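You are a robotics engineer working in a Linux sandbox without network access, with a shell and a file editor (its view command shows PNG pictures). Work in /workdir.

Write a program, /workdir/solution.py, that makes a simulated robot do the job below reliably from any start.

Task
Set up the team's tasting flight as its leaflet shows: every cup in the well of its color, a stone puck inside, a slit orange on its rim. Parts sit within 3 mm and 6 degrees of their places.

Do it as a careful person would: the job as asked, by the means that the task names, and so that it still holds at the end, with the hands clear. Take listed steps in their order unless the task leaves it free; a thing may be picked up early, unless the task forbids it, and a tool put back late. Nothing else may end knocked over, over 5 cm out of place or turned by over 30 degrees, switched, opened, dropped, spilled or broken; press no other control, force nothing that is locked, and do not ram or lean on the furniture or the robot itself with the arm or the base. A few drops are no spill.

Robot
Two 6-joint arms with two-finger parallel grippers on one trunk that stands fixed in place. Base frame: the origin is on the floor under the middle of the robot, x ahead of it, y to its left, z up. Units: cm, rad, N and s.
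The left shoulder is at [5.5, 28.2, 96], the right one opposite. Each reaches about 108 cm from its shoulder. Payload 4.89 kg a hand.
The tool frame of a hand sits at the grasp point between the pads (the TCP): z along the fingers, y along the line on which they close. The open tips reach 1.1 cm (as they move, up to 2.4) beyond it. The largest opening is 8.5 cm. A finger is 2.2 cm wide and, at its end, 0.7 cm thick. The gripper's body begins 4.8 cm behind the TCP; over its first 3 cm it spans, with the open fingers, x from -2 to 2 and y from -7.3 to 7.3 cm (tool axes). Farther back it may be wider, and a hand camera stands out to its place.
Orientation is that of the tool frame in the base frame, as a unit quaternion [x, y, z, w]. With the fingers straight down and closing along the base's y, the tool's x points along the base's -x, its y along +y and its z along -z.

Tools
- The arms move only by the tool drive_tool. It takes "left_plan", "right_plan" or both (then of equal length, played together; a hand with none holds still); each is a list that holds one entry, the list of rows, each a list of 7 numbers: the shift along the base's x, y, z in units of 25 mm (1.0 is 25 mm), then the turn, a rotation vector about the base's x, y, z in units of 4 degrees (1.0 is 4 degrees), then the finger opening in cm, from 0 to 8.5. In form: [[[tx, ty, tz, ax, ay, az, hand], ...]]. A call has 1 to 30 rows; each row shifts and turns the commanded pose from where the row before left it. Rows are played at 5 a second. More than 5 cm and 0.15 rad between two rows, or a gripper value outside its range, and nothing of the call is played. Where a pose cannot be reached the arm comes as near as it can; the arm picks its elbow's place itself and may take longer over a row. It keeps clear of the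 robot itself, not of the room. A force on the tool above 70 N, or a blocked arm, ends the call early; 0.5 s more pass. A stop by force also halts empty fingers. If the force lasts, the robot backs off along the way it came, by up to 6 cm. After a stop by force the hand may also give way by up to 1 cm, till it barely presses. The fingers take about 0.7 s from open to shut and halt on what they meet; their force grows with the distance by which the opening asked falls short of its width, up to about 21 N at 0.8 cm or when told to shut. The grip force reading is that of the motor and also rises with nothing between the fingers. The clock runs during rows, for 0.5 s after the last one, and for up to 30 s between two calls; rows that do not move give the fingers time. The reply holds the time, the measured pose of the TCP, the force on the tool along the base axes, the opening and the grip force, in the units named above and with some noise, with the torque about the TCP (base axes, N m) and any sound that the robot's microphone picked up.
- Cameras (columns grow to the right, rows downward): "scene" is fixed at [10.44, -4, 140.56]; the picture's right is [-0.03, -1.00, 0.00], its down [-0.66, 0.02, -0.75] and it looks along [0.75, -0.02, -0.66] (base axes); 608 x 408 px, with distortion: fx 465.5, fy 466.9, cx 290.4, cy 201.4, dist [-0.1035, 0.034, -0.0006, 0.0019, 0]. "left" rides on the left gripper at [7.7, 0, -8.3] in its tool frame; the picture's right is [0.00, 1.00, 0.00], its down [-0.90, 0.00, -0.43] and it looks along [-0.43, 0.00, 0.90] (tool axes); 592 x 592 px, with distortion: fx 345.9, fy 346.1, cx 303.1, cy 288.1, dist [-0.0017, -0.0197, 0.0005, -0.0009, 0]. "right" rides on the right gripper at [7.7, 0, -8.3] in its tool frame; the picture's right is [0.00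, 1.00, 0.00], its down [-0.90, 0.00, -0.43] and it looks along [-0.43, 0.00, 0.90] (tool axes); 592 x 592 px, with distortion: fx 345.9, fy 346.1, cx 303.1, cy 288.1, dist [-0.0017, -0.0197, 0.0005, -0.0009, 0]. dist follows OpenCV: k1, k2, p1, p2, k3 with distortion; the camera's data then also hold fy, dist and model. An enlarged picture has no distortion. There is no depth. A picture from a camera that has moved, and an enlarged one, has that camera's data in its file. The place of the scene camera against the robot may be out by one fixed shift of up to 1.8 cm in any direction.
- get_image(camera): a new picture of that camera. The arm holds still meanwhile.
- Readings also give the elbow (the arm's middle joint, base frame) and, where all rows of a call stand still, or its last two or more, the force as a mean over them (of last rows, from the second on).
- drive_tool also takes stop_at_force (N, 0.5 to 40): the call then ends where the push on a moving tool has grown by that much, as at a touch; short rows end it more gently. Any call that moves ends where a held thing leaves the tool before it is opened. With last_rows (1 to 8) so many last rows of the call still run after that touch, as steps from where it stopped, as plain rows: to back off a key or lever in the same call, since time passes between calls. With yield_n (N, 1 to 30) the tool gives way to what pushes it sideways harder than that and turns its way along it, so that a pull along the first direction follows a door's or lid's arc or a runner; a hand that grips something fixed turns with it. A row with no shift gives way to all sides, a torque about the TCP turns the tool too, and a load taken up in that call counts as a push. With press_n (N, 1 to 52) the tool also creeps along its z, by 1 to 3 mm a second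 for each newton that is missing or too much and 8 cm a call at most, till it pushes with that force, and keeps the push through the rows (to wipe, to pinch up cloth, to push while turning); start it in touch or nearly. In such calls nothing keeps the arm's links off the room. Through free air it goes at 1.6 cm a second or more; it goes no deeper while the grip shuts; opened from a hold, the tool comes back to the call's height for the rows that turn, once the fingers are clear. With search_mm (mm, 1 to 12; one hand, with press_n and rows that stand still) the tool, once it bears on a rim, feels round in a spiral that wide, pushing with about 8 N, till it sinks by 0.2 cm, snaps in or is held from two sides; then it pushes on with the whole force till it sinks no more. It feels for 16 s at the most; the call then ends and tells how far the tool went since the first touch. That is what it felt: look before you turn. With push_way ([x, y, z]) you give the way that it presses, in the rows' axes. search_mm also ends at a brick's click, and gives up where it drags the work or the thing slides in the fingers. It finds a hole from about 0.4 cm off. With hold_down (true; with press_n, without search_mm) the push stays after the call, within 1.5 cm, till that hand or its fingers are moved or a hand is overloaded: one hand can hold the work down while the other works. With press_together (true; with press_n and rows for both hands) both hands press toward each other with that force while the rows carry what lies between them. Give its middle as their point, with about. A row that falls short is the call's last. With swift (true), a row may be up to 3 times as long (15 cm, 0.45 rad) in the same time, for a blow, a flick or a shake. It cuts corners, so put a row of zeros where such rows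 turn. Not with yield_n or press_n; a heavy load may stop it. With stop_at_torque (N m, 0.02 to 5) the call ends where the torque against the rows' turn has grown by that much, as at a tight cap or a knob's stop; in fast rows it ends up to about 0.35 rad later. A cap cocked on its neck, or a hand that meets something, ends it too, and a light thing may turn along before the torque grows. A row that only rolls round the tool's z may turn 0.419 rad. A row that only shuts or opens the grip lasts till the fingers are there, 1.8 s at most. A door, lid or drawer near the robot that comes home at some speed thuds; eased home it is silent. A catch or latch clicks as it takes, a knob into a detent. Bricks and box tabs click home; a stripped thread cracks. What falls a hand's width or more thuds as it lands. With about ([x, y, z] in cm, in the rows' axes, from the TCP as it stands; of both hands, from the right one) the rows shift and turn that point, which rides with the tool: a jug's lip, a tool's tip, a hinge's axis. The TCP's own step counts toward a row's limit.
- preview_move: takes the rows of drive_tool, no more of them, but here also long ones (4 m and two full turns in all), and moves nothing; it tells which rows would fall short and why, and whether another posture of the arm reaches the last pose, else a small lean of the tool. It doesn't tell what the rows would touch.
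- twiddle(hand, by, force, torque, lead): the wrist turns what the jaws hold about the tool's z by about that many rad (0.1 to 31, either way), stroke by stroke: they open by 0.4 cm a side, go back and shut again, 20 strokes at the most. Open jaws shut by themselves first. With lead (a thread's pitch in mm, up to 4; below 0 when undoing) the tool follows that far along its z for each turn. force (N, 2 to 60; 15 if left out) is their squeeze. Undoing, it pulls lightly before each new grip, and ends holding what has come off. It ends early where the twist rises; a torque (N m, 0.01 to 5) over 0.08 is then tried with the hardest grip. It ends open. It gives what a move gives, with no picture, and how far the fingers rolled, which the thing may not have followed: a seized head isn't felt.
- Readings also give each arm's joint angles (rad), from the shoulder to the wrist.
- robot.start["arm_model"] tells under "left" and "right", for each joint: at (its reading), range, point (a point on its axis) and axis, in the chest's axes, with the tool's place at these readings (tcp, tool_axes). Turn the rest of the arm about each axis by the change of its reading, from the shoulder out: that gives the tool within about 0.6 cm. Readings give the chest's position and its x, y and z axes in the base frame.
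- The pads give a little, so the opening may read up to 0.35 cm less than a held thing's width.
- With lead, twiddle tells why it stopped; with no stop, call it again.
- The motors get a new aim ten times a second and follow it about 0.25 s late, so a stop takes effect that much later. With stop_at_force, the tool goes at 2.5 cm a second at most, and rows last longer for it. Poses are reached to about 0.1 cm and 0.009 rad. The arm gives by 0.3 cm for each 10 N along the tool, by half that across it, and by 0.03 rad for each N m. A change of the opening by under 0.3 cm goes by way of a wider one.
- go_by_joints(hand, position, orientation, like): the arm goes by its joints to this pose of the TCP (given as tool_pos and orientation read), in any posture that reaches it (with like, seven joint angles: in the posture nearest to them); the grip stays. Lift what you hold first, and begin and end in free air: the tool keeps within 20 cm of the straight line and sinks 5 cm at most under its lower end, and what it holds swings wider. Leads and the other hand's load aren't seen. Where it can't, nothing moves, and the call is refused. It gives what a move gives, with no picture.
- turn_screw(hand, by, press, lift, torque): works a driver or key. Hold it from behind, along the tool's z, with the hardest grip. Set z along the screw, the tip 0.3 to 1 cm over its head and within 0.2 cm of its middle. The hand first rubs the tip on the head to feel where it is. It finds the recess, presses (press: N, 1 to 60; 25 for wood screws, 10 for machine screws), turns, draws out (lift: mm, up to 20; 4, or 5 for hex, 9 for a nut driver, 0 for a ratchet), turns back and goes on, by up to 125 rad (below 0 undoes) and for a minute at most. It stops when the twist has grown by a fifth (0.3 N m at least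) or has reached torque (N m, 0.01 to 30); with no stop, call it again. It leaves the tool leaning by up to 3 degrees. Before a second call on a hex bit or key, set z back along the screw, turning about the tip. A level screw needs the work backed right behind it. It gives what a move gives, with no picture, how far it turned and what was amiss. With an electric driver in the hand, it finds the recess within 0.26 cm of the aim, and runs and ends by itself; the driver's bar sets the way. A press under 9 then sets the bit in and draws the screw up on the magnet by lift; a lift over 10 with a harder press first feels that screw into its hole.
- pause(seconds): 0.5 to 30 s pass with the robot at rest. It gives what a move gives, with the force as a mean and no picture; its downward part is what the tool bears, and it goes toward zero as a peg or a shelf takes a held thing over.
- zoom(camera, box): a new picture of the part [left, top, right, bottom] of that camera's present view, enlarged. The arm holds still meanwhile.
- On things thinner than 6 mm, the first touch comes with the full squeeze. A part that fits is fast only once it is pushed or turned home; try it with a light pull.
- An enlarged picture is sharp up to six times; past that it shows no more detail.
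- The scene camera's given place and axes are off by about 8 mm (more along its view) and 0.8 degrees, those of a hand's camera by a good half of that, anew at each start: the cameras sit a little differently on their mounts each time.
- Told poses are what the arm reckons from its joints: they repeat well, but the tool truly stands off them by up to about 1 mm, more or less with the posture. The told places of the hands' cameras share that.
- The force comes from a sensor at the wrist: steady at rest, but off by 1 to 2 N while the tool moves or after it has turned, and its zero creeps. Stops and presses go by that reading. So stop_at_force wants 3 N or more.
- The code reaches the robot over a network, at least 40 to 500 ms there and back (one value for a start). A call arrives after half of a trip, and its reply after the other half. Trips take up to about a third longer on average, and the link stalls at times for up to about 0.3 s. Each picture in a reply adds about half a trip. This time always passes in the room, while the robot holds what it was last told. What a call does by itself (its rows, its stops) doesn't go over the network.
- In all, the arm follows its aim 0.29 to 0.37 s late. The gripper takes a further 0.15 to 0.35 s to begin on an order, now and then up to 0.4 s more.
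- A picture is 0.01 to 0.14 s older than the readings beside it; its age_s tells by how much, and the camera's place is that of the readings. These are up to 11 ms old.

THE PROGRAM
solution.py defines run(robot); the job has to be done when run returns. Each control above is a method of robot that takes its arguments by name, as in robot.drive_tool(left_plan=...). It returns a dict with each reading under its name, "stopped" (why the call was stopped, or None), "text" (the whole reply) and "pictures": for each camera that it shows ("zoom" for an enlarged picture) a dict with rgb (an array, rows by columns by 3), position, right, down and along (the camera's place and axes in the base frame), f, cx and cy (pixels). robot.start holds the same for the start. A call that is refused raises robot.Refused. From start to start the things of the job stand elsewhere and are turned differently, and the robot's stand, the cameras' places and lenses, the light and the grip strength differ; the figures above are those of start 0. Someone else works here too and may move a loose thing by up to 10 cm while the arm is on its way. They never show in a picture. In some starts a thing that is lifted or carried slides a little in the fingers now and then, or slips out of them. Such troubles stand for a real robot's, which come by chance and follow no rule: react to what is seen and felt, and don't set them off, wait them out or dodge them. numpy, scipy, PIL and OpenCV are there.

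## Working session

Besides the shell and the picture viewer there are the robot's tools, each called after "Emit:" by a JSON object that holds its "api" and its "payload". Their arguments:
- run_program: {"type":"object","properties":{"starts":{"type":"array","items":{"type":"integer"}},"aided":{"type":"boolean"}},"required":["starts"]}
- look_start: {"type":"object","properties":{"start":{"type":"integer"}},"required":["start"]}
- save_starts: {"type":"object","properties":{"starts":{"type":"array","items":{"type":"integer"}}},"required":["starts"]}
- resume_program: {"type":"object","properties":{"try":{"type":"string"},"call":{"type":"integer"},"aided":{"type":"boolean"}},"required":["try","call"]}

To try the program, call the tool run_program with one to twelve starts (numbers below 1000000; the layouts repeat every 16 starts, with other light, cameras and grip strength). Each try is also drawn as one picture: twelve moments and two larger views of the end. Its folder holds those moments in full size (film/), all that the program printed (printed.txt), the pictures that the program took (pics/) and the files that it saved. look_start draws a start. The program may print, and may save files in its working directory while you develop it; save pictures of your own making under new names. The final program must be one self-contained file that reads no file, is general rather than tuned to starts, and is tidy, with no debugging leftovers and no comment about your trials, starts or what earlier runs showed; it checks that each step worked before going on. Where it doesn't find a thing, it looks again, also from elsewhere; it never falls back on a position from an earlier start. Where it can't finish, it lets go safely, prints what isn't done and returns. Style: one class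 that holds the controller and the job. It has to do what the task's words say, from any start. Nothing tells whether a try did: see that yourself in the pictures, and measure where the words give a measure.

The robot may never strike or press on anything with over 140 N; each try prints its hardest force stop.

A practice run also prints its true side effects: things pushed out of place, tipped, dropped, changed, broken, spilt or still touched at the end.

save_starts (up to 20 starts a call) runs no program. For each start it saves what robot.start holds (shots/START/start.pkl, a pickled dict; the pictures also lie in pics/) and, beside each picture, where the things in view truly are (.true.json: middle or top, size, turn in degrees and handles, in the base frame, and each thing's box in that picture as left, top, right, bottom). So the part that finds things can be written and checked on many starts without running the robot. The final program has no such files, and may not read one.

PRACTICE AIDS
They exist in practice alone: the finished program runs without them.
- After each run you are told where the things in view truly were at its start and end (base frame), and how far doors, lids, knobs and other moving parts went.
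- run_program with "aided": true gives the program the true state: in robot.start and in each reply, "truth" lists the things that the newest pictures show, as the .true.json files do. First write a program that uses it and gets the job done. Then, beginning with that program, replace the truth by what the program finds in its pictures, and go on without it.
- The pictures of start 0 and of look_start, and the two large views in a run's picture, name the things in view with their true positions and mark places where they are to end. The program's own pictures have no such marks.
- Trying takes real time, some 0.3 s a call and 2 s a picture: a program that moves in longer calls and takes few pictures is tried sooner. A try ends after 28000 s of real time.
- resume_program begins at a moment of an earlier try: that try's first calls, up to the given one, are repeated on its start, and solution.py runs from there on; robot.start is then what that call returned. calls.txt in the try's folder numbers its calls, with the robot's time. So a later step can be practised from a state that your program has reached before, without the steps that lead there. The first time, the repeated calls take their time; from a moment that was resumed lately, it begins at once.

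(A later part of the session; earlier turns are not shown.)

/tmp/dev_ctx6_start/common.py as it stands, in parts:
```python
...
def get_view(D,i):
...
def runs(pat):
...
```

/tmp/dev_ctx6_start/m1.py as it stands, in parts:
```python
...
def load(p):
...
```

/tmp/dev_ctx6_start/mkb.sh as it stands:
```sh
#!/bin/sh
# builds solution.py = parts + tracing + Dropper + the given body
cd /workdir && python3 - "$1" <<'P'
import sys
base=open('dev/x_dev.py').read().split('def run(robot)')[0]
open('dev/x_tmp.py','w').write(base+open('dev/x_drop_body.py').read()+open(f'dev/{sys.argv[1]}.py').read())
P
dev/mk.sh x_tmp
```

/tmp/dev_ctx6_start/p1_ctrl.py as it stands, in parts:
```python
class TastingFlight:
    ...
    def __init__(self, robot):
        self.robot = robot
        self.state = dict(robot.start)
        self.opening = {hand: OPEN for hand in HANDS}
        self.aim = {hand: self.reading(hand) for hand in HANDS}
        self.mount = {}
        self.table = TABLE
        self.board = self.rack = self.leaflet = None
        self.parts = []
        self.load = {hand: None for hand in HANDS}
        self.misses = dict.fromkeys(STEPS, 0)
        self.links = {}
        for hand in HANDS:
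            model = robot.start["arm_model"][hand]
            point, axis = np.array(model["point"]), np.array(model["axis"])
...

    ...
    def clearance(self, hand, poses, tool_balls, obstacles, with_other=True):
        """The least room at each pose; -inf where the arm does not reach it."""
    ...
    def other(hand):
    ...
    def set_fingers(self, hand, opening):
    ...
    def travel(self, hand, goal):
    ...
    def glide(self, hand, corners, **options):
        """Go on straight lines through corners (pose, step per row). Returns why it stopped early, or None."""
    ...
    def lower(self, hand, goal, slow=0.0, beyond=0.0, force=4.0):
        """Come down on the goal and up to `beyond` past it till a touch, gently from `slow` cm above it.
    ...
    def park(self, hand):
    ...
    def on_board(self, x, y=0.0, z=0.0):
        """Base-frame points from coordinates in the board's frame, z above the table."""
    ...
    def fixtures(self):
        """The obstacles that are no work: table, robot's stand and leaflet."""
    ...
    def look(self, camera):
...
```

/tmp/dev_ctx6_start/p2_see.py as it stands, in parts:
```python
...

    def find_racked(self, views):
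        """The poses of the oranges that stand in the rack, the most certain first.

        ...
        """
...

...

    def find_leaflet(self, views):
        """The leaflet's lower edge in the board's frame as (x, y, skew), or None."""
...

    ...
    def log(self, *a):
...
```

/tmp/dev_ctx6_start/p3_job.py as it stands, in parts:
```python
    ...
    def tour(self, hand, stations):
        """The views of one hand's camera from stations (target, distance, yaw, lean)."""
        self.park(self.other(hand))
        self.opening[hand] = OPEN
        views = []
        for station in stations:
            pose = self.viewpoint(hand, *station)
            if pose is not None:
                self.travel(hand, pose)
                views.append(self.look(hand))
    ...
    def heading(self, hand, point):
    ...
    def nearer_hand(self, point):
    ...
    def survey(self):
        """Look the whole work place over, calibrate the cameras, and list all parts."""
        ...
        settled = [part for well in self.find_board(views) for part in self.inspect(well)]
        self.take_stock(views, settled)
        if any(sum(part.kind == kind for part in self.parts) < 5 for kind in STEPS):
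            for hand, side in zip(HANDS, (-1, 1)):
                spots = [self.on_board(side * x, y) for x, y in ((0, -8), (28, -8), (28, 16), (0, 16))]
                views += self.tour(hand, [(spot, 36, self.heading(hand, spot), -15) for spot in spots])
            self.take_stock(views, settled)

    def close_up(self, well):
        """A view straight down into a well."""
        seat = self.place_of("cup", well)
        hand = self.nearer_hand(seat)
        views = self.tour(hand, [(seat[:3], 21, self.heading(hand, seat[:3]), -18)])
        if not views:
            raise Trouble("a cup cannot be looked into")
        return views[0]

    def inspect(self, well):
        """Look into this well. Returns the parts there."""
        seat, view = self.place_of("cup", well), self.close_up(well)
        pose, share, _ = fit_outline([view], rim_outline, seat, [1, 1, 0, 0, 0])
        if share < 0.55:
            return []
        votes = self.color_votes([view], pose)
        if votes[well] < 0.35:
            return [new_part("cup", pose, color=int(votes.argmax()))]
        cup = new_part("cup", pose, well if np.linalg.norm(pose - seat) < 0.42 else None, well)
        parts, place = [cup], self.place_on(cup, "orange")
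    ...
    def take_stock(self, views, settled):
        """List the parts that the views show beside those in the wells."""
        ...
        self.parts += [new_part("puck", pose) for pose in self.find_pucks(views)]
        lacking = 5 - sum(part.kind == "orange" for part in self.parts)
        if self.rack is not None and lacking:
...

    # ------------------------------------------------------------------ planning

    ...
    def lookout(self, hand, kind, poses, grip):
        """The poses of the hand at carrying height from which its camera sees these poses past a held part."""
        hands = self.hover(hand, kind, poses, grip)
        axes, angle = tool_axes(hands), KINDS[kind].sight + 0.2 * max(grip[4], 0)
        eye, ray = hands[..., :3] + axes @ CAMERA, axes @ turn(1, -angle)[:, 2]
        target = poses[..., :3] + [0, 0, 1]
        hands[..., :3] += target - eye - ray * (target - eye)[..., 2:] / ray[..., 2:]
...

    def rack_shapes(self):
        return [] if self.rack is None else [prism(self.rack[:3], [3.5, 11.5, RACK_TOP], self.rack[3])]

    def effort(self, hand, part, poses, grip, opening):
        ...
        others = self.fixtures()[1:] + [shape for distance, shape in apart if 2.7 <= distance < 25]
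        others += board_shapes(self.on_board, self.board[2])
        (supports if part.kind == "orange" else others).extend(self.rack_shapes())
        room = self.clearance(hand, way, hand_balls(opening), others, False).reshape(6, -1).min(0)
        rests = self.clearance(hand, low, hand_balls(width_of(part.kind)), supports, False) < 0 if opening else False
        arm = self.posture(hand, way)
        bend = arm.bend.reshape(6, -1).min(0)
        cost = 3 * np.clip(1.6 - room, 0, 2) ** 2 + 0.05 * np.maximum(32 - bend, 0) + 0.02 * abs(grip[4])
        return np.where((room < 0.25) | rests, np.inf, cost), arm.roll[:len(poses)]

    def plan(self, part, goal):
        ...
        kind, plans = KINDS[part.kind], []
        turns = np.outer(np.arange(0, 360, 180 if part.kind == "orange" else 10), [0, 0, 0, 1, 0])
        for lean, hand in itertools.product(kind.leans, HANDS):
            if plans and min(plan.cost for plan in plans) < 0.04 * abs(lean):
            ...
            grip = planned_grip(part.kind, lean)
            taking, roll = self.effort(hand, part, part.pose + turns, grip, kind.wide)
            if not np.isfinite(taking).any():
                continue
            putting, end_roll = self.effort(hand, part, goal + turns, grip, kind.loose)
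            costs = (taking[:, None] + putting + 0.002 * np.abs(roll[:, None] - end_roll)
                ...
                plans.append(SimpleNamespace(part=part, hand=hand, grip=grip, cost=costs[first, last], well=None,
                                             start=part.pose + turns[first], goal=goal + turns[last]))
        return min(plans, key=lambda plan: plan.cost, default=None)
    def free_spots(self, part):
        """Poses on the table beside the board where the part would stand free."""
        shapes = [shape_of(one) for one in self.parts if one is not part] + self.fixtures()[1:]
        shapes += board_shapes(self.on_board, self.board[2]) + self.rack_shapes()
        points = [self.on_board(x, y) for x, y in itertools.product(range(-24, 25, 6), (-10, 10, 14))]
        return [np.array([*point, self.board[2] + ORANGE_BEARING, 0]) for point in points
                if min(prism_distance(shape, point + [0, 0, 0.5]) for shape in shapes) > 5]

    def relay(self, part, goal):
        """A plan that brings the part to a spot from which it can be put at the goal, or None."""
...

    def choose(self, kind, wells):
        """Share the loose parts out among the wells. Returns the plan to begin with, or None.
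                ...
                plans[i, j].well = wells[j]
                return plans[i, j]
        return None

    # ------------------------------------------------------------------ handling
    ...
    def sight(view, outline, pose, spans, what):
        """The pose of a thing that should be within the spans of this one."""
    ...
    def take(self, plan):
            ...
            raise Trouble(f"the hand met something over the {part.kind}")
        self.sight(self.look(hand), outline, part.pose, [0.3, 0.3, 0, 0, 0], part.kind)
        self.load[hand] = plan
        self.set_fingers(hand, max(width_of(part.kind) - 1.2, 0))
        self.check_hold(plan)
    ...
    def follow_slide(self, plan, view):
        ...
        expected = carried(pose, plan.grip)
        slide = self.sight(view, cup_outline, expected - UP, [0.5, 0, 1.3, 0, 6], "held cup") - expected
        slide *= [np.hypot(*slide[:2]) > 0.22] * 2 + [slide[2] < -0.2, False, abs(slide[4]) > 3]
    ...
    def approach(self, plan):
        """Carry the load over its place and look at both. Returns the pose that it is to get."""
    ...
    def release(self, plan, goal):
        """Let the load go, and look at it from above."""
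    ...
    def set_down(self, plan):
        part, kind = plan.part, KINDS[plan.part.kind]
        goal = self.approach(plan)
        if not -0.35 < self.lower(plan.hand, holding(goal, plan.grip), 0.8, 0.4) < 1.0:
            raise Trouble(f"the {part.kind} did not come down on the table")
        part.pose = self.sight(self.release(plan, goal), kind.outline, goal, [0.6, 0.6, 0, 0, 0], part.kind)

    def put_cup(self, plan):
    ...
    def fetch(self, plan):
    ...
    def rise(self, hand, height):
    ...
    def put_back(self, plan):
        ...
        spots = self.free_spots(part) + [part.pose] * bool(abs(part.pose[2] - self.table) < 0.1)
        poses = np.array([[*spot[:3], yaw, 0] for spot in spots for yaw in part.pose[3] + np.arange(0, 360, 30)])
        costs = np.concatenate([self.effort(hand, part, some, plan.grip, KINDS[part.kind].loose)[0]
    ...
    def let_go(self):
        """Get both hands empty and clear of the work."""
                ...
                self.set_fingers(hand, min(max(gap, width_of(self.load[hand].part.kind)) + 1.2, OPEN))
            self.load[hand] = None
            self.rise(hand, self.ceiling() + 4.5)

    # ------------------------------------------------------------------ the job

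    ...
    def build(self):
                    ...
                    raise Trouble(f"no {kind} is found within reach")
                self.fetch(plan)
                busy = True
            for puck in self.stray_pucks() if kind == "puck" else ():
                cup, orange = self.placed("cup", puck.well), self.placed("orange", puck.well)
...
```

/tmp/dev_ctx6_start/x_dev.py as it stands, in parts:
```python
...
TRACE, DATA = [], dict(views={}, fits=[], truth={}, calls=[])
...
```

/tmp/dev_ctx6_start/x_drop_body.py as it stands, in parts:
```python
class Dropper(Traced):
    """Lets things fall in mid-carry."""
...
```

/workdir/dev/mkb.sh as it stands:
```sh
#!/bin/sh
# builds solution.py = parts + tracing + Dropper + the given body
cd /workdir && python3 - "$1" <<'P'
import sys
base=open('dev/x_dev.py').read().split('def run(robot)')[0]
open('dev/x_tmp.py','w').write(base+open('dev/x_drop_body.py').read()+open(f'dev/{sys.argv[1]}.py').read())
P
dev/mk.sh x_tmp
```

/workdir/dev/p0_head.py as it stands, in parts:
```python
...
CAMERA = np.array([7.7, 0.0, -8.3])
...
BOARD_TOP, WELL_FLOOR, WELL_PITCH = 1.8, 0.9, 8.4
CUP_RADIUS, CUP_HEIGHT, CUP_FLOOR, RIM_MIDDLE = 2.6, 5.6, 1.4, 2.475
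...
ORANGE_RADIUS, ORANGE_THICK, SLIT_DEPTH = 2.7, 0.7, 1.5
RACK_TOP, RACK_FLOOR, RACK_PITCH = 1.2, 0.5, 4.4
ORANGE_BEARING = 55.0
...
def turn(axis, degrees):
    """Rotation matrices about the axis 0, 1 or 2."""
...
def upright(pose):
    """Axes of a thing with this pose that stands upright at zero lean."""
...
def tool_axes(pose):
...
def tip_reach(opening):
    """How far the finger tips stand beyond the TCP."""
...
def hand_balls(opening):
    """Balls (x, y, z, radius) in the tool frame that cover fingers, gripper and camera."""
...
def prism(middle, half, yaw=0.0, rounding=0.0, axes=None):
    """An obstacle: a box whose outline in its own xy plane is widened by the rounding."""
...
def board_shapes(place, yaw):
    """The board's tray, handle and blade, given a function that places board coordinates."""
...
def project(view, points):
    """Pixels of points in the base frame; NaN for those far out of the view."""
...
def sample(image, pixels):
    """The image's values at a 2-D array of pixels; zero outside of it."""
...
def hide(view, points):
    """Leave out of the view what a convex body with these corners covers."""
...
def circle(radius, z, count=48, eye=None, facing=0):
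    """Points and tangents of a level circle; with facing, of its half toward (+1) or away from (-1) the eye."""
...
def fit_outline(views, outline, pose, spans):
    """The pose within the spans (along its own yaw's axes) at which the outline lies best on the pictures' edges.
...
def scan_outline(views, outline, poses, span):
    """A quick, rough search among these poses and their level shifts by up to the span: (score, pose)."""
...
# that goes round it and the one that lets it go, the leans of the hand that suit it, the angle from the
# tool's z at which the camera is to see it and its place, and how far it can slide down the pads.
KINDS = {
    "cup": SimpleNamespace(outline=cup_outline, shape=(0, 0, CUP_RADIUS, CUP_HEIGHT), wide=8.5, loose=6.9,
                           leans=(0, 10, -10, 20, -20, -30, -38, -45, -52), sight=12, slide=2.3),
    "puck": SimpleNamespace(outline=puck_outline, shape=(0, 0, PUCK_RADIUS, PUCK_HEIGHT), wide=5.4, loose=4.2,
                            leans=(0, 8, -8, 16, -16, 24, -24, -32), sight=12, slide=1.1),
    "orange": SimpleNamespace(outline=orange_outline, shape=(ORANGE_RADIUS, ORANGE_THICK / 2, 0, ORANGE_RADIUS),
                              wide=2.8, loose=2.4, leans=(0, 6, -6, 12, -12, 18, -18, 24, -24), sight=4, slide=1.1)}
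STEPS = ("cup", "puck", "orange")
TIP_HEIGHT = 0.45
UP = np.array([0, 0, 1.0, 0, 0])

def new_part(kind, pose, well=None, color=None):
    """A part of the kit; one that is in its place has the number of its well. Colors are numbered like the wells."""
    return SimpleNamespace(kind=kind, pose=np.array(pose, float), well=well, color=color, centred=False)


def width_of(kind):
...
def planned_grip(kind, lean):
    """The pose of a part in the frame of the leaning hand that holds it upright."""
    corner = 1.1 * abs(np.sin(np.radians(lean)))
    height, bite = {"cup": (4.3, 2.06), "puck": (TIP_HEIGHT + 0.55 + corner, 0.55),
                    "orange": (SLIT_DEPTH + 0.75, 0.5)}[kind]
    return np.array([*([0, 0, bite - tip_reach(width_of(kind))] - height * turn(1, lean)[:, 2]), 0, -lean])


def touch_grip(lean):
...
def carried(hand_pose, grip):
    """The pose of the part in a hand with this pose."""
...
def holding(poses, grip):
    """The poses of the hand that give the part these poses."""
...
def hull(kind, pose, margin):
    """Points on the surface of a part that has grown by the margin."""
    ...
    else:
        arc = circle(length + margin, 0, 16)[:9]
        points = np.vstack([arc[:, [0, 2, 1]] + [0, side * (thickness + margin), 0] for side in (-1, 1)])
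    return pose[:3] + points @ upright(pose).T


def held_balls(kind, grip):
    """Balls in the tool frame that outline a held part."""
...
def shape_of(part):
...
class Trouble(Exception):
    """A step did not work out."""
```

```bash
cd /workdir/dev; python3 - <<'E'
def sub(name, *pairs):
    s=open(name).read()
    for a,b in zip(pairs[::2],pairs[1::2]):
        assert s.count(a)==1,(name,s.count(a),a)
        s=s.replace(a,b)
    open(name,'w').write(s)
open('ed.py','w').write('''def sub(name, *pairs):
    s=open(name).read()
    for a,b in zip(pairs[::2],pairs[1::2]):
        assert s.count(a)==1,(name,s.count(a),a)
        s=s.replace(a,b)
    open(name,'w').write(s)
def cut(name, start, end, new):
    s=open(name).read(); assert s.count(start)==1,(s.count(start),start); i=s.index(start); j=s.index(end,i+1)
    open(name,'w').write(s[:i]+new+s[j:])
''')
from ed import *
sub('p0_head.py',
'''# tool's z at which the camera is to see it and its place, and how far it can slide down the pads.
''','''# tool's z at which the camera is to see it and its place, and how far it can slide down the pads.
# A slice is an orange that lies on a face; it is pinched by its ends.
''',
'''sight=12, slide=2.3),''','''sight=12, slide=3.2),''',
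'''wide=2.8, loose=2.4, leans=(0, 6, -6, 12, -12, 18, -18, 24, -24), sight=4, slide=1.1)}
STEPS = ("cup", "puck", "orange")
TIP_HEIGHT = 0.45
''','''wide=2.8, loose=2.4, leans=(0, 6, -6, 12, -12, 18, -18, 24, -24), sight=4, slide=1.1),
    "slice": SimpleNamespace(outline=slice_outline, shape=(ORANGE_THICK / 2, ORANGE_RADIUS, 0, ORANGE_RADIUS),
                             wide=6.6, loose=6.6, leans=(38, 33, 43, -52, 90, -90), sight=12, slide=2.6)}
STEPS = ("cup", "puck", "orange")
TIP_HEIGHT = 0.45
RIGHTED_HEIGHT = 1.5  # the fingers that stand a slice up reach at most so far below its cut
''',
'''well=well, color=color, centred=False)
''','''well=well, color=color, centred=False, fallen=False)


def alike_poses(kind, pose):
    """The poses in which a part looks the same as in this one."""
    turns = np.arange(0, 360, 10 if KINDS[kind].shape[2] else 180)
    poses = pose + np.outer(turns, [0, 0, 0, 1, 0])
    poses[:, 4] *= np.cos(np.radians(turns))
    return poses
''',
'''    corner = 1.1 * abs(np.sin(np.radians(lean)))
    height, bite''','''    corner = 1.1 * abs(np.sin(np.radians(lean)))
    if kind == "slice":
        over_middle = 0.12 + 1.1 * np.cos(np.radians(lean)) - ORANGE_THICK / 2
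        tips = [-np.sign(lean) * over_middle, 0, 0.3 - corner * (abs(lean) < 90)]
        return np.array([*([0, 0, -tip_reach(width_of(kind))] - turn(1, lean) @ tips), 0, -lean])
    height, bite''',
'''        arc = circle(length + margin, 0, 16)[:9]
        points = np.vstack([arc[:, [0, 2, 1]] + [0, side * (thickness + margin), 0] for side in (-1, 1)])
''','''        arc = circle(ORANGE_RADIUS + margin, 0, 16)[:9]
        points = np.vstack([arc[:, [0, 2, 1]] + [0, side * (ORANGE_THICK / 2 + margin), 0] for side in (-1, 1)])
        points = points if length > thickness else points[:, [1, 0, 2]]
''',
'''def held_balls(kind, grip):''','''def middle_of(part):
    return hull(part.kind, part.pose, 0).mean(0)


def held_balls(kind, grip):''')
sub('p1_ctrl.py','''        self.misses = dict.fromkeys(STEPS, 0)
''','''        self.misses = dict.fromkeys(STEPS, 0)
        self.tried = []  # the places where a hand has gone for an orange
        self.mishaps = []  # the places where a hand has broken its work off, the latest first
''')
cut('p2_see.py','    def find_racked(self','    def find_leaflet','''    def slots(self):
        """The poses of oranges in the rack's slots."""
        return [carried(self.rack, np.array([0, k * RACK_PITCH, RACK_FLOOR, 0, 0]))
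                for k in range(-2, 3) if self.rack is not None]

    def tries(self, pose):
        return sum(np.linalg.norm(pose[:3] - place) < 1.2 for place in self.tried)

    def find_fallen(self, views, spot):
        """What may be oranges around the spot, in a slot or standing or lying on anything: a list of (score, part)."""
        for view, part in itertools.product(views, self.parts):
            if part.kind == "orange":
                hide(view, hull(part.kind, part.pose, 0.2))
        levels = self.table + np.array([0, RACK_TOP, BOARD_TOP, WELL_FLOOR + CUP_HEIGHT])
        standing = [[0, 0, z, yaw, 0] for z in (*levels, self.table + RACK_TOP / 2) for yaw in range(0, 180, 6)]
        lying = [[0, 0, z + ORANGE_THICK / 2, yaw, 90] for z in levels for yaw in range(0, 360, 8)]
        guesses, found = [], []
        for shift in itertools.product(range(-8, 9, 4), repeat=2):
            tile = np.array([*(spot[:2] + shift), 0, 0, 0])
            ring = tile[:3] + circle(3.5, self.table + 2, 12)[:, :3]
            showing = [view for view in views if sample(view.clear, project(view, ring)[None]).mean() > 0.6]
            guesses += [(*scan_outline(showing, outline, tile + poses, 2.0), kind, outline, showing)
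                        for kind, outline, poses in (("orange", loose_outline, standing), ("slice", slice_outline, lying))
                        if len(showing) > 1]
        for score, guess, kind, outline, showing in sorted(guesses, key=lambda one: -one[0])[:8]:
            level = fit_outline(showing, outline, guess, [0.4, 0.4, 0, 5, 0])
            tilted = fit_outline(showing, outline, guess, [0.4, 0.4, 0.4, 5, 20])
            pose, share, _ = level if level[1] > tilted[1] - 0.04 else tilted
            found.append(((score + share) / 2, new_part(kind, pose)))
        for slot in self.slots():
            if self.tries(slot) and views and np.linalg.norm(slot[:2] - spot[:2]) < 12:
                pose, share, _ = fit_outline(views, slumped_outline, slot + [0, 0, 0, 90, 0], [0.25, 0.3, 0, 0, 18])
                found.append((share + 0.08 * (abs(pose[4]) < 19), new_part("orange", slot)))
        return [(score - 0.03 * self.tries(part.pose), part) for score, part in found]

''')
sub('p3_job.py',
'''        if any(sum(part.kind == kind for part in self.parts) < 5 for kind in STEPS):
''','''        if self.lacking("cup") or self.lacking("puck") or self.rack is None:
''',
'''            self.take_stock(views, settled)

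    def close_up''','''            self.take_stock(views, settled)
        if self.lacking("orange"):
            self.search_oranges(self.lacking("orange"))

    def lacking(self, kind):
        return max(5 - sum(part.kind == kind for part in self.parts), 0)

    def search_oranges(self, count):
        """Look from close by for fallen oranges: first where something went wrong, then all over the work place."""
        spots = [self.on_board(x, y) for x, y in itertools.product((27, 9, -9, -27), (-12, 6))]
        spots.sort(key=lambda spot: min((np.linalg.norm(spot - place) for place in self.mishaps), default=0))
        found = []
        for spot in self.mishaps[:2] + spots:
            hand = self.nearer_hand(spot)
            stations = [(spot + [0, 0, 2], 24, self.heading(hand, spot) + roll, 12) for roll in (-110, 0, 110)]
            ranked = sorted(found + self.find_fallen(self.tour(hand, stations), spot), key=lambda one: -one[0])
            found = [(score, part) for k, (score, part) in enumerate(ranked) if score > 0.62 and all(
                np.linalg.norm(middle_of(part) - middle_of(better)) > 1.0 for _, better in ranked[:k])][:count]
            self.log("fallen", spot, [(round(float(score), 2), part.kind, part.pose) for score, part in ranked[:5]])
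            if len(found) == count and found[-1][0] > 0.7:
                break
        for _, part in found:
            part.fallen = True
            self.parts.append(part)

    def close_up''')
cut('p3_job.py','        lacking = 5 - sum(part.kind == "orange"','    # ------------------------------------------------------------------ planning',
'''        self.parts += [new_part("orange", slot) for slot in self.slots() if not self.tries(slot)][:self.lacking("orange")]

''')
sub('p3_job.py',
'''        axes, angle = tool_axes(hands), KINDS[kind].sight + 0.2 * max(grip[4], 0)
        eye, ray = hands[..., :3] + axes @ CAMERA, axes @ turn(1, -angle)[:, 2]
''','''        axes, angle = tool_axes(hands), KINDS[kind].sight + 0.2 * np.maximum(-hands[..., 4], 0)
        eye, ray = hands[..., :3] + axes @ CAMERA, (axes @ turn(1, -angle))[..., 2]
''',
'''        others += board_shapes(self.on_board, self.board[2])
        (supports if part.kind == "orange" else others).extend(self.rack_shapes())
''','''        (others if part.kind in ("cup", "puck") else supports).extend(self.furniture())
''',
'''        rests = self.clearance(hand, low, hand_balls(width_of(part.kind)), supports, False) < 0 if opening else False
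''','''        fingers = np.vstack([hand_balls(width_of(part.kind)), hand_balls(opening)])
        rests = self.clearance(hand, low, fingers, supports, False) < 0 if opening else False
''',
'''+ 0.02 * abs(grip[4])
''','''+ 0.02 * np.abs(low[:, 4])
''',
'''    def rack_shapes(self):
        return [] if self.rack is None else [prism(self.rack[:3], [3.5, 11.5, RACK_TOP], self.rack[3])]
''','''    def furniture(self):
        """The shapes of the board and the rack."""
        rack = [] if self.rack is None else [prism(self.rack[:3], [3.5, 11.5, RACK_TOP], self.rack[3])]
        return board_shapes(self.on_board, self.board[2]) + rack
''',
'''        turns = np.outer(np.arange(0, 360, 180 if part.kind == "orange" else 10), [0, 0, 0, 1, 0])
''','''        starts, goals = alike_poses(part.kind, part.pose), alike_poses(part.kind, goal)
''',
'part.pose + turns, grip','starts, grip','goal + turns, grip','goals, grip',
'start=part.pose + turns[first], goal=goal + turns[last]','start=starts[first], goal=goals[last]',
'''        """Poses on the table beside the board where the part would stand free."""
        shapes = [shape_of(one) for one in self.parts if one is not part] + self.fixtures()[1:]
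        shapes += board_shapes(self.on_board, self.board[2]) + self.rack_shapes()
        points = [self.on_board(x, y) for x, y in itertools.product(range(-24, 25, 6), (-10, 10, 14))]
        return [np.array([*point, self.board[2] + ORANGE_BEARING, 0]) for point in points
''','''        """Poses on the table beside the board where the part would rest free."""
        shapes = [shape_of(one) for one in self.parts if one is not part] + self.fixtures()[1:] + self.furniture()
        lean = np.copysign(90, part.pose[4])
        z, yaw, lean = (ORANGE_THICK / 2, lean, lean) if part.kind == "slice" else (0, ORANGE_BEARING, 0)
        points = [self.on_board(x, y, z) for x, y in itertools.product(range(-24, 25, 6), (-10, 10, 14))]
        return [np.array([*point, self.board[2] + yaw, lean]) for point in points
''',
'''    def choose(self, kind, wells):''','''    def righting(self):
        """A plan that stands a slice up on the table, or lays it where the hand has the room for that; or None."""
        for part in [part for part in self.parts if part.kind == "slice"]:
            spots = sorted(self.free_spots(part), key=lambda spot: np.linalg.norm(spot[:2] - self.on_board(6, -20)[:2]))
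            goals = [np.array([*spot[:2], self.table + RIGHTED_HEIGHT, self.board[2] + yaw, 0])
                     for spot in spots[:5] for yaw in (135, 90, 45)]
            plans = [plan for plan in (self.plan(part, goal) for goal in goals) if plan]
            plan = min(plans, key=lambda plan: plan.cost, default=None) or (goals and self.relay(part, goals[1]))
            if plan:
                return plan
        return None

    def choose(self, kind, wells):''',
'''                return plans[i, j]
        return None
''','''                return plans[i, j]
        return self.righting() if kind == "orange" else None
''',
'''        self.park(self.other(hand))
        self.opening[hand] = kind.wide
        self.travel(hand, self.lookout(hand, part.kind, plan.start, plan.grip))
        part.pose = self.sight(self.look(hand), outline, plan.start, [1, 1, 0, 8 * (part.kind == "orange"), 0], part.kind)
''','''        self.park(self.other(hand))
        self.opening[hand], part.pose = kind.wide, plan.start
        self.travel(hand, self.lookout(hand, part.kind, part.pose, plan.grip))
        self.tried += [part.pose[:3]] * (not kind.shape[2])
        if not part.fallen:
            part.pose = self.sight(self.look(hand), outline, part.pose, [1, 1, 0, 8 * (not kind.shape[2]), 0], part.kind)
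''',
'''        self.sight(self.look(hand), outline, part.pose, [0.3, 0.3, 0, 0, 0], part.kind)
        self.load[hand] = plan
''','''        if not part.fallen:
            self.sight(self.look(hand), outline, part.pose, [0.3, 0.3, 0, 0, 0], part.kind)
        self.load[hand], part.fallen = plan, False
''',
'''expected - UP, [0.5, 0, 1.3, 0, 6]''','''expected - 1.4 * UP, [0.5, 0, 1.7, 0, 6]''',
'''        part, kind = plan.part, KINDS[plan.part.kind]
        goal = self.approach(plan)
        if not -0.35 < self.lower(plan.hand, holding(goal, plan.grip), 0.8, 0.4) < 1.0:
            raise Trouble(f"the {part.kind} did not come down on the table")
        part.pose = self.sight(self.release(plan, goal), kind.outline, goal, [0.6, 0.6, 0, 0, 0], part.kind)
''','''        part, goal = plan.part, self.approach(plan)
        if not -0.9 < self.lower(plan.hand, holding(goal, plan.grip), 0.8, 1.0) < 1.0:
            raise Trouble(f"the {part.kind} did not come down on the table")
        view = self.release(plan, goal)
        if part.kind == "slice" and not goal[4]:
            part.kind, goal = "orange", goal + [0, 0, -RIGHTED_HEIGHT, 90, 0]
        part.pose = self.sight(view, KINDS[part.kind].outline, goal, [0.6, 0.6, 0, 0, 0], part.kind)
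''',
'''[[*spot[:3], yaw, 0] for spot in spots''','''[[*spot[:3], yaw, spot[4]] for spot in spots''',
'''            self.load[hand] = None
            self.rise(''','''            self.load[hand] = None
            if self.board is not None and self.pose(hand)[2] < self.table + 20:
                self.mishaps.insert(0, np.array([*self.pose(hand)[:2], self.table]))
            self.rise(''',
'''                self.fetch(plan)
                busy = True
            for puck''','''                self.fetch(plan)
                busy, self.misses[kind] = True, 0
            for puck''')
E
grep -n "rack_shapes\|rack_views\|find_racked" p*.py; python3 -c "from common import *"
```

```text
(no output)
```

```bash
cd /workdir/dev; cat > b_right.py <<'E'

def near_truth(f, place):
    T = [t for c in sorted(DATA["truth"])[-1:] for t in DATA["truth"][c] if "orange" in t["name"]]
    t = min(T, key=lambda t: np.linalg.norm(np.array(t["centre"]) - place[:3]), default=None)
    return t and f"{t['centre']} yaw {t['yaw']} tilt {t['tilt']}"


def run(robot):
    f = Dropper(robot)
    rng = np.random.default_rng(int(abs(robot.start["pictures"]["scene"]["f"]) * 1000))
    try:
        f.survey()
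        part = [p for p in f.parts if p.kind == "orange"][int(rng.integers(5))]
        for k in range(4):
            try:
                for _ in range(30):
                    spots = f.free_spots(part)
                    goal = spots[int(rng.integers(len(spots)))].copy()
                    if k % 2:
                        goal[:3] = f.on_board(rng.uniform(23, 27), rng.uniform(-1, 1), BOARD_TOP)
                    goal[3] = rng.uniform(0, 180)
                    plan = f.plan(part, goal)
                    if plan: break
                f.take(plan)
                goal = f.approach(plan)
                f.lower(plan.hand, holding(goal, plan.grip), 0.8, 0.4)
                f.set_fingers(plan.hand, 3.6)
                f.load[plan.hand] = None
                side = upright(goal)[:, 1] * rng.choice([-1, 1])
                f.glide(plan.hand, [(f.pose(plan.hand) + UP * 0.4, 0.5), (f.pose(plan.hand) + UP * 0.4 + [*side * 2.7, 0, 0], 0.5)])
                f.let_go()
                f.parts.remove(part)
                for attempt in range(3):
                    f.search_oranges(1)
                    part = f.parts[-1]
                    TRACE.append(f"FOUND {part.kind} {middle_of(part)} {part.pose[3:]} truth {near_truth(f, part.pose)}")
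                    try:
                        while part.kind == "slice":
                            plan = f.righting()
                            if not plan: raise RuntimeError("no plan")
                            f.fetch(plan)
                            TRACE.append(f"DONE {part.kind} {part.pose} truth {near_truth(f, part.pose)}")
                        break
                    except Trouble as t:
                        TRACE.append(f"TROUBLE {t} truth {near_truth(f, part.pose)}")
                        f.let_go()
                        f.parts.remove(part)
            except Trouble as t:
                TRACE.append(f"TROUBLE {t}")
                f.let_go()
    except Exception:
        print(traceback.format_exc()[-400:]); TRACE.append(traceback.format_exc())
    open("trace.txt", "w").write("\n".join(TRACE) + "\n")
    DATA.update(mount=f.mount, board=f.board, start=robot.start)
    pickle.dump(DATA, open("data.pkl", "wb"))
E
./mkb.sh b_right
```

```text
1743 solution.py
```

Emit:
{"api": "run_program", "payload": {"starts": [112,113,117], "aided": true}}

```text
start 112: the program ran to its end; ended at 79 s after 38 calls; force stops 0; side effects: none; picture: runs/024_start112/film.png
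truly, at the start (base frame, cm): red tasting cup middle [88.8, -3.8, 76.8], turned -42.0 degrees; chilling stone puck middle [50.0, -3.5, 74.8], turned 171.0 degrees; orange half-wheel middle [75.4, -32.5, 75.9], turned 46.0 degrees; yellow tasting cup middle [77.2, 21.5, 76.8], turned 43.0 degrees; chilling stone puck middle [53.2, -11.0, 74.8], turned 16.0 degrees; orange half-wheel middle [78.6, -35.6, 75.9], turned 46.0 degrees; green tasting cup middle [96.3, -9.1, 76.8], turned -104.0 degrees; chilling stone puck middle [71.4, -27.6, 74.8], turned 117.0 degrees; orange half-wheel middle [81.7, -38.7, 75.9], turned 46.0 degrees; pink tasting cup middle [77.1, 9.5, 76.8], turned 103.0 degrees; chilling stone puck middle [61.6, -18.7, 74.8], turned -47.0 degrees; orange half-wheel middle [84.8, -41.7, 75.9], turned 46.0 degrees; blue tasting cup middle [81.9, 1.4, 76.8], turned -39.0 degrees; chilling stone puck middle [68.8, -16.4, 74.8], turned -161.0 degrees; orange half-wheel middle [88.0, -44.8, 75.9], turned 46.0 degrees; hockey stick serving board middle [77.7, -9.7, 74.9], turned -45.0 degrees
truly, at the end (base frame, cm): red tasting cup middle [88.8, -3.8, 76.8], turned -42.0 degrees; chilling stone puck middle [50.0, -3.5, 74.8], turned 171.0 degrees; orange half-wheel middle [102.2, -19.0, 74.3], turned 40.0 degrees; yellow tasting cup middle [77.2, 21.5, 76.8], turned 43.0 degrees; chilling stone puck middle [53.2, -11.0, 74.8], turned 16.0 degrees; orange half-wheel middle [78.5, -35.6, 75.9], turned 46.0 degrees; green tasting cup middle [96.3, -9.1, 76.8], turned -104.0 degrees; chilling stone puck middle [71.4, -27.6, 74.8], turned 117.0 degrees; orange half-wheel middle [81.7, -38.7, 75.9], turned 46.0 degrees; pink tasting cup middle [77.1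, 9.5, 76.8], turned 103.0 degrees; chilling stone puck middle [61.6, -18.7, 74.8], turned -47.0 degrees; orange half-wheel middle [84.8, -41.7, 75.9], turned 46.0 degrees; blue tasting cup middle [81.9, 1.4, 76.8], turned -39.0 degrees; chilling stone puck middle [68.8, -16.4, 74.8], turned -161.0 degrees; orange half-wheel middle [88.0, -44.8, 75.9], turned 46.0 degrees; tasting flight leaflet middle [106.6, 5.7, 87.3], turned -40.0 degrees
Traceback (most recent call last):
  File "solution.py", line 1720, in run
    f.parts.remove(part)
    ~~~~~~~~~~~~~~^^^^^^
ValueError: The truth value of an array with more than one element is ambiguous. Use a.any() or a.all()

start 113: the program ran to its end; ended at 54 s after 24 calls; force stops 0; side effects: none; picture: runs/024_start113/film.png
truly, at the start (base frame, cm): red tasting cup middle [96.5, 2.3, 76.8], turned -131.0 degrees; chilling stone puck middle [66.2, -4.3, 74.8], turned -71.0 degrees; orange half-wheel middle [81.7, -24.3, 75.9], turned 52.0 degrees; yellow tasting cup middle [77.9, 22.0, 76.8], turned -65.0 degrees; chilling stone puck middle [57.2, 5.7, 74.8], turned 47.0 degrees; orange half-wheel middle [85.2, -27.0, 75.9], turned 52.0 degrees; green tasting cup middle [103.4, -2.1, 76.8], turned -27.0 degrees; chilling stone puck middle [64.3, -11.2, 74.8], turned -14.0 degrees; orange half-wheel middle [88.7, -29.7, 75.9], turned 52.0 degrees; pink tasting cup middle [86.2, 15.2, 76.8], turned -49.0 degrees; chilling stone puck middle [50.2, 8.9, 74.8], turned 72.0 degrees; orange half-wheel middle [92.2, -32.3, 75.9], turned 52.0 degrees; blue tasting cup middle [91.1, 8.9, 76.8], turned -23.0 degrees; chilling stone puck middle [73.2, -11.9, 74.8], turned 96.0 degrees; orange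 half-wheel middle [95.6, -35.0, 75.9], turned 52.0 degrees
truly, at the end (base frame, cm): red tasting cup middle [96.5, 2.3, 76.8], turned -131.0 degrees; chilling stone puck middle [66.2, -4.3, 74.8], turned -71.0 degrees; orange half-wheel middle [81.7, -24.3, 75.9], turned 52.0 degrees; chilling stone puck middle [57.2, 5.7, 74.8], turned 47.0 degrees; orange half-wheel middle [85.2, -27.0, 75.9], turned 52.0 degrees; green tasting cup middle [103.4, -2.1, 76.8], turned -27.0 degrees; chilling stone puck middle [64.3, -11.2, 74.8], turned -14.0 degrees; orange half-wheel middle [88.7, -29.7, 75.9], turned 52.0 degrees; pink tasting cup middle [86.2, 15.2, 76.8], turned -49.0 degrees; chilling stone puck middle [50.2, 8.9, 74.8], turned 72.0 degrees; orange half-wheel middle [92.2, -32.3, 75.9], turned 52.0 degrees; blue tasting cup middle [91.1, 8.9, 76.8], turned -23.0 degrees; chilling stone puck middle [73.2, -11.9, 74.8], turned 96.0 degrees; orange half-wheel middle [95.6, -35.0, 75.9], turned 52.0 degrees; hockey stick serving board middle [84.8, -2.6, 74.9], turned -45.0 degrees; garnish rest middle [88.7, -29.7, 74.6], turned -38.0 degrees
Traceback (most recent call last):
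  File "solution.py", line 1712, in run
    f.take(plan)
    ~~~~~~^^^^^^
  File "solution.py", line 1634, in take
    part = plan.part
           ^^^^^^^^^
AttributeError: 'NoneType' object has no attribute 'part'

start 117: the program ran to its end; ended at 220 s after 91 calls; force stops 0; side effects: none; picture: runs/024_start117/film.png
truly, at the start (base frame, cm): red tasting cup middle [80.6, 2.0, 76.8], turned -26.0 degrees; chilling stone puck middle [45.5, 5.6, 74.8], turned -66.0 degrees; orange half-wheel middle [77.6, -30.7, 75.9], turned 50.0 degrees; yellow tasting cup middle [48.5, 0.0, 76.8], turned -46.0 degrees; chilling stone puck middle [49.3, -9.4, 74.8], turned -131.0 degrees; orange half-wheel middle [81.0, -33.5, 75.9], turned 50.0 degrees; green tasting cup middle [91.7, -6.4, 76.8], turned -130.0 degrees; chilling stone puck middle [60.1, -22.4, 74.8], turned 57.0 degrees; orange half-wheel middle [84.4, -36.4, 75.9], turned 50.0 degrees; pink tasting cup middle [66.3, 21.5, 76.8], turned 128.0 degrees; chilling stone puck middle [72.6, -21.6, 74.8], turned 101.0 degrees; orange half-wheel middle [87.7, -39.2, 75.9], turned 50.0 degrees; blue tasting cup middle [58.6, -11.7, 76.8], turned -165.0 degrees; chilling stone puck middle [68.5, -17.2, 74.8], turned -84.0 degrees; orange half-wheel middle [91.1, -42.0, 75.9], turned 50.0 degrees; hockey stick serving board middle [77.7, -9.7, 74.9], turned -45.0 degrees
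truly, at the end (base frame, cm): red tasting cup middle [80.6, 2.0, 76.8], turned -26.0 degrees; orange half-wheel middle [77.6, -30.7, 75.9], turned 50.0 degrees; orange half-wheel middle [81.0, -33.5, 75.9], turned 50.0 degrees; green tasting cup middle [91.7, -6.4, 76.8], turned -130.0 degrees; orange half-wheel middle [84.4, -36.4, 75.9], turned 50.0 degrees; pink tasting cup middle [66.3, 21.5, 76.8], turned 128.0 degrees; chilling stone puck middle [72.6, -21.6, 74.8], turned 101.0 degrees; orange half-wheel middle [87.7, -39.2, 75.9], turned 50.0 degrees; chilling stone puck middle [68.5, -17.2, 74.8], turned -84.0 degrees; orange half-wheel middle [94.4, -27.8, 76.1], turned -87.0 degrees; garnish rest middle [84.4, -36.4, 74.6], turned -40.0 degrees; hockey stick serving board middle [77.7, -9.7, 74.9], turned -45.0 degrees; wire guard middle [125.5, -47.8, 79.8], turned -45.0 degrees; tasting flight leaflet middle [100.0, 15.8, 87.3], turned -37.0 degrees; red lens middle [135.8, -45.3, 78.6], turned -45.0 degrees
Traceback (most recent call last):
  File "solution.py", line 1720, in run
    f.parts.remove(part)
    ~~~~~~~~~~~~~~^^^^^^
ValueError: The truth value of an array with more than one element is ambiguous. Use a.any() or a.all()
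```

```bash
cd /workdir/dev; sed -i 's/f.parts.remove(part)/f.parts = [p for p in f.parts if p is not part]/' b_right.py
cat > t64.py <<'E'
from common import *
for name,D in runs('024*'):
    f=D['f']; V=[get_view(D,i) for i in sorted(D['views'])[:11]]; f.take_stock(V,[])
    for p in f.parts:
        if p.kind=='orange':
            pl=[f.plan(p,s) for s in f.free_spots(p)[:3]]
            print(name,p.pose,[(q.hand,round(q.cost,1),q.grip[4]) if q else None for q in pl])
E
python3 t64.py; grep -v "^  fit\|^  cup\|^  well" ../runs/024_start117/trace.txt | cut -c1-420 | tail -16
```

```text
024_start112 [ 87.93 -44.76  74.5   45.59   0.  ] [('right', np.float64(0.2), np.float64(0.0)), ('right', np.float64(0.4), np.float64(0.0)), ('right', np.float64(0.2), np.float64(0.0))]
024_start112 [ 84.79 -41.68  74.5   45.59   0.  ] [('right', np.float64(0.2), np.float64(0.0)), ('right', np.float64(0.4), np.float64(0.0)), ('right', np.float64(0.2), np.float64(0.0))]
024_start112 [ 81.65 -38.6   74.5   45.59   0.  ] [('right', np.float64(0.2), np.float64(0.0)), ('right', np.float64(0.4), np.float64(0.0)), ('right', np.float64(0.2), np.float64(0.0))]
024_start112 [ 78.5  -35.52  74.5   45.59   0.  ] [('right', np.float64(0.2), np.float64(0.0)), ('right', np.float64(0.4), np.float64(0.0)), ('right', np.float64(0.2), np.float64(0.0))]
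024_start112 [ 75.36 -32.44  74.5   45.59   0.  ] [('right', np.float64(0.2), np.float64(0.0)), ('right', np.float64(0.4), np.float64(0.0)), ('right', np.float64(0.2), np.float64(0.0))]
024_start113 [ 95.51 -35.05  74.5   52.2    0.  ] [None]
024_start113 [ 92.03 -32.35  74.5   52.2    0.  ] [None]
024_start113 [ 88.56 -29.65  74.5   52.2    0.  ] [None]
024_start113 [ 85.08 -26.96  74.5   52.2    0.  ] [None]
024_start113 [ 81.6  -24.26  74.5   52.2    0.  ] [None]
024_start117 [ 91.06 -42.04  74.5   50.07   0.  ] [('right', np.float64(0.3), np.float64(0.0)), ('right', np.float64(0.3), np.float64(0.0)), ('right', np.float64(0.3), np.float64(0.0))]
024_start117 [ 87.68 -39.21  74.5   50.07   0.  ] [('right', np.float64(0.2), np.float64(0.0)), ('right', np.float64(0.2), np.float64(0.0)), ('right', np.float64(0.2), np.float64(0.0))]
024_start117 [ 84.31 -36.39  74.5   50.07   0.  ] [('right', np.float64(0.2), np.float64(0.0)), ('right', np.float64(0.2), np.float64(0.0)), ('right', np.float64(0.2), np.float64(0.0))]
024_start117 [ 80.94 -33.56  74.5   50.07   0.  ] [('right', np.float64(0.2), np.float64(0.0)), ('right', np.float64(0.2), np.float64(0.0)), ('right', np.float64(0.2), np.float64(0.0))]
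024_start117 [ 77.56 -30.74  74.5   50.07   0.  ] [('right', np.float64(0.2), np.float64(0.0)), ('right', np.float64(0.2), np.float64(0.0)), ('right', np.float64(0.2), np.float64(0.0))]
FOUND slice [71.07  4.97 74.35] [-1.41 90.  ] truth [71.2, 5.0, 74.3] yaw 89.0 tilt 90
take slice call 63 t128 left lean 38 cost 3.2 [ 72.58   4.93  74.35 178.59 -90.  ] -> [68.64  9.17 75.5  -0.06  0.  ]
  fingers 4.2: gap 5.05 grip 24.9 F[0.1 0.1 0.1]
  call 73 STOP the force on the tool changed by as much as was asked; the c [66.62  9.18 76.32 -0.33 37.92] F[-0.7  0.4  0.7] gap 5.05
  fingers 6.6: gap 6.65 grip 0.0 F[-0.5  0.2  0.1]
DONE orange [68.63  9.13 74.   89.94  0.  ] truth [68.5, 9.1, 75.4] yaw -90.0 tilt 0
take orange call 76 t186 right lean -0 cost 0.3 [ 68.63   9.13  74.   269.94  -0.  ] -> [ 92.66 -27.95  75.8  272.32  -0.  ]
  fingers 0.0: gap 0.65 grip 31.7 F[-0.1  0.7 -0.3]
  call 88 STOP the force on the tool changed by as much as was asked; the c [ 92.69 -27.9   80.15 -87.57  -0.32] F[-0.2  0.   0.3] gap 0.65
  fingers 3.6: gap 3.6 grip 0.0 F[-0.2  0.6  0.3]
Traceback (most recent call last):
  File "solution.py", line 1720, in run
    f.parts.remove(part)
    ~~~~~~~~~~~~~~^^^^^^
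ValueError: The truth value of an array with more than one element is ambiguous. Use a.any() or a.all()
```

```bash
cd /workdir/dev; python3 - <<'E'
from ed import *
sub('p0_head.py','shape=(ORANGE_THICK / 2, ORANGE_RADIUS, 0, ORANGE_RADIUS)','shape=(ORANGE_THICK / 2, 2.62, 0, ORANGE_RADIUS)')
sub('b_right.py','''        part = [p for p in f.parts if p.kind == "orange"][int(rng.integers(5))]
''','''        part = [p for p in f.parts if p.kind == "orange"][int(rng.integers(5))]
        kind = 0
''','''                    if k % 2:
''','''                    if k % 2 or _ > 15:
''')
E
./mkb.sh b_right
```

```text
1744 solution.py
```

Emit:
{"api": "run_program", "payload": {"starts": [112,117,119], "aided": true}}

```text
start 112: the program ran to its end; ended at 87 s after 44 calls; force stops 0; side effects: none; picture: runs/025_start112/film.png
truly, at the start (base frame, cm): red tasting cup middle [88.8, -3.8, 76.8], turned -42.0 degrees; chilling stone puck middle [50.0, -3.5, 74.8], turned 171.0 degrees; orange half-wheel middle [75.4, -32.5, 75.9], turned 46.0 degrees; yellow tasting cup middle [77.2, 21.5, 76.8], turned 43.0 degrees; chilling stone puck middle [53.2, -11.0, 74.8], turned 16.0 degrees; orange half-wheel middle [78.6, -35.6, 75.9], turned 46.0 degrees; green tasting cup middle [96.3, -9.1, 76.8], turned -104.0 degrees; chilling stone puck middle [71.4, -27.6, 74.8], turned 117.0 degrees; orange half-wheel middle [81.7, -38.7, 75.9], turned 46.0 degrees; pink tasting cup middle [77.1, 9.5, 76.8], turned 103.0 degrees; chilling stone puck middle [61.6, -18.7, 74.8], turned -47.0 degrees; orange half-wheel middle [84.8, -41.7, 75.9], turned 46.0 degrees; blue tasting cup middle [81.9, 1.4, 76.8], turned -39.0 degrees; chilling stone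 puck middle [68.8, -16.4, 74.8], turned -161.0 degrees; orange half-wheel middle [88.0, -44.8, 75.9], turned 46.0 degrees; hockey stick serving board middle [77.7, -9.7, 74.9], turned -45.0 degrees
truly, at the end (base frame, cm): red tasting cup middle [88.8, -3.8, 76.8], turned -42.0 degrees; chilling stone puck middle [50.0, -3.5, 74.8], turned 171.0 degrees; orange half-wheel middle [102.2, -19.0, 74.3], turned 40.0 degrees; yellow tasting cup middle [77.2, 21.5, 76.8], turned 43.0 degrees; chilling stone puck middle [53.2, -11.0, 74.8], turned 16.0 degrees; orange half-wheel middle [78.6, -35.6, 75.9], turned 46.0 degrees; green tasting cup middle [96.3, -9.1, 76.8], turned -104.0 degrees; chilling stone puck middle [71.4, -27.6, 74.8], turned 117.0 degrees; pink tasting cup middle [77.1, 9.5, 76.8], turned 103.0 degrees; chilling stone puck middle [61.6, -18.7, 74.8], turned -47.0 degrees; blue tasting cup middle [81.9, 1.4, 76.8], turned -39.0 degrees; chilling stone puck middle [68.8, -16.4, 74.8], turned -161.0 degrees; orange half-wheel middle [88.0, -44.8, 75.9], turned 46.0 degrees; garnish rest middle [81.7, -38.7, 74.6], turned -44.0 degrees; hockey stick serving board middle [77.7, -9.7, 74.9], turned -45.0 degrees; tasting flight leaflet middle [106.6, 5.7, 87.3], turned -40.0 degrees
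Traceback (most recent call last):
  File "solution.py", line 1729, in run
    if not plan: raise RuntimeError("no plan")
                 ^^^^^^^^^^^^^^^^^^^^^^^^^^^^^
RuntimeError: no plan

start 117: the program ran to its end; ended at 361 s after 146 calls; force stops 0; side effects: none; picture: runs/025_start117/film.png
truly, at the start (base frame, cm): red tasting cup middle [80.6, 2.0, 76.8], turned -26.0 degrees; chilling stone puck middle [45.5, 5.6, 74.8], turned -66.0 degrees; orange half-wheel middle [77.6, -30.7, 75.9], turned 50.0 degrees; yellow tasting cup middle [48.5, 0.0, 76.8], turned -46.0 degrees; chilling stone puck middle [49.3, -9.4, 74.8], turned -131.0 degrees; orange half-wheel middle [81.0, -33.5, 75.9], turned 50.0 degrees; green tasting cup middle [91.7, -6.4, 76.8], turned -130.0 degrees; chilling stone puck middle [60.1, -22.4, 74.8], turned 57.0 degrees; orange half-wheel middle [84.4, -36.4, 75.9], turned 50.0 degrees; pink tasting cup middle [66.3, 21.5, 76.8], turned 128.0 degrees; chilling stone puck middle [72.6, -21.6, 74.8], turned 101.0 degrees; orange half-wheel middle [87.7, -39.2, 75.9], turned 50.0 degrees; blue tasting cup middle [58.6, -11.7, 76.8], turned -165.0 degrees; chilling stone puck middle [68.5, -17.2, 74.8], turned -84.0 degrees; orange half-wheel middle [91.1, -42.0, 75.9], turned 50.0 degrees; hockey stick serving board middle [77.7, -9.7, 74.9], turned -45.0 degrees
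truly, at the end (base frame, cm): red tasting cup middle [80.6, 2.0, 76.8], turned -26.0 degrees; chilling stone puck middle [45.5, 5.6, 74.8], turned -66.0 degrees; orange half-wheel middle [77.6, -30.8, 75.9], turned 50.0 degrees; yellow tasting cup middle [48.5, 0.0, 76.8], turned -46.0 degrees; chilling stone puck middle [49.3, -9.4, 74.8], turned -131.0 degrees; orange half-wheel middle [81.0, -33.6, 75.9], turned 50.0 degrees; green tasting cup middle [91.7, -6.4, 76.8], turned -130.0 degrees; chilling stone puck middle [60.1, -22.4, 74.8], turned 57.0 degrees; orange half-wheel middle [84.4, -36.4, 75.9], turned 50.0 degrees; pink tasting cup middle [66.3, 21.5, 76.8], turned 128.0 degrees; chilling stone puck middle [72.6, -21.6, 74.8], turned 101.0 degrees; orange half-wheel middle [87.8, -39.2, 75.9], turned 50.0 degrees; blue tasting cup middle [58.6, -11.7, 76.8], turned -165.0 degrees; chilling stone puck middle [68.5, -17.2, 74.8], turned -84.0 degrees; orange half-wheel middle [66.1, 13.6, 74.3], turned -79.0 degrees; hockey stick serving board middle [77.7, -9.7, 74.9], turned -45.0 degrees
Traceback (most recent call last):
  File "solution.py", line 1729, in run
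    if not plan: raise RuntimeError("no plan")
                 ^^^^^^^^^^^^^^^^^^^^^^^^^^^^^
RuntimeError: no plan

start 119: the program ran to its end; ended at 249 s after 82 calls; force stops 0; side effects: tf orange2 broken; picture: runs/025_start119/film.png
truly, at the start (base frame, cm): red tasting cup middle [90.5, -2.5, 76.8], turned 128.0 degrees; chilling stone puck middle [52.9, 20.6, 74.8], turned 19.0 degrees; orange half-wheel middle [80.2, -31.5, 75.9], turned 44.0 degrees; yellow tasting cup middle [50.7, -0.6, 76.8], turned -22.0 degrees; chilling stone puck middle [50.1, 15.6, 74.8], turned -146.0 degrees; orange half-wheel middle [83.3, -34.6, 75.9], turned 44.0 degrees; green tasting cup middle [97.2, -5.9, 76.8], turned 48.0 degrees; chilling stone puck middle [64.9, -14.0, 74.8], turned -76.0 degrees; orange half-wheel middle [86.3, -37.8, 75.9], turned 44.0 degrees; pink tasting cup middle [76.0, 9.4, 76.8], turned -59.0 degrees; chilling stone puck middle [45.5, 5.9, 74.8], turned -6.0 degrees; orange half-wheel middle [89.4, -41.0, 75.9], turned 44.0 degrees; blue tasting cup middle [84.5, 5.0, 76.8], turned 19.0 degrees; chilling stone puck middle [69.5, -19.0, 74.8], turned -171.0 degrees; orange half-wheel middle [92.4, -44.1, 75.9], turned 44.0 degrees; hockey stick serving board middle [77.7, -9.7, 74.9], turned -45.0 degrees
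truly, at the end (base frame, cm): red tasting cup middle [90.5, -2.5, 76.8], turned 128.0 degrees; chilling stone puck middle [52.9, 20.6, 74.8], turned 19.0 degrees; orange half-wheel middle [80.2, -31.5, 75.9], turned 44.0 degrees; yellow tasting cup middle [50.7, -0.6, 76.8], turned -22.0 degrees; chilling stone puck middle [50.1, 15.6, 74.8], turned -146.0 degrees; orange half-wheel middle [83.3, -34.6, 75.9], turned 44.0 degrees; green tasting cup middle [97.2, -5.9, 76.8], turned 48.0 degrees; chilling stone puck middle [64.9, -14.0, 74.8], turned -76.0 degrees; orange half-wheel middle [65.6, 14.7, 74.3], turned 142.0 degrees; pink tasting cup middle [76.0, 9.4, 76.8], turned -59.0 degrees; chilling stone puck middle [45.5, 5.9, 74.8], turned -6.0 degrees; orange half-wheel middle [89.4, -41.0, 75.9], turned 44.0 degrees; blue tasting cup middle [84.5, 5.0, 76.8], turned 19.0 degrees; chilling stone puck middle [69.5, -19.0, 74.8], turned -171.0 degrees; orange half-wheel middle [92.4, -44.1, 75.9], turned 44.0 degrees; hockey stick serving board middle [77.7, -9.7, 74.9], turned -45.0 degrees
Traceback (most recent call last):
  File "solution.py", line 1713, in run
    f.take(plan)
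    ~~~~~~^^^^^^
  File "solution.py", line 1634, in take
    part = plan.part
           ^^^^^^^^^
AttributeError: 'NoneType' object has no attribute 'part'
```

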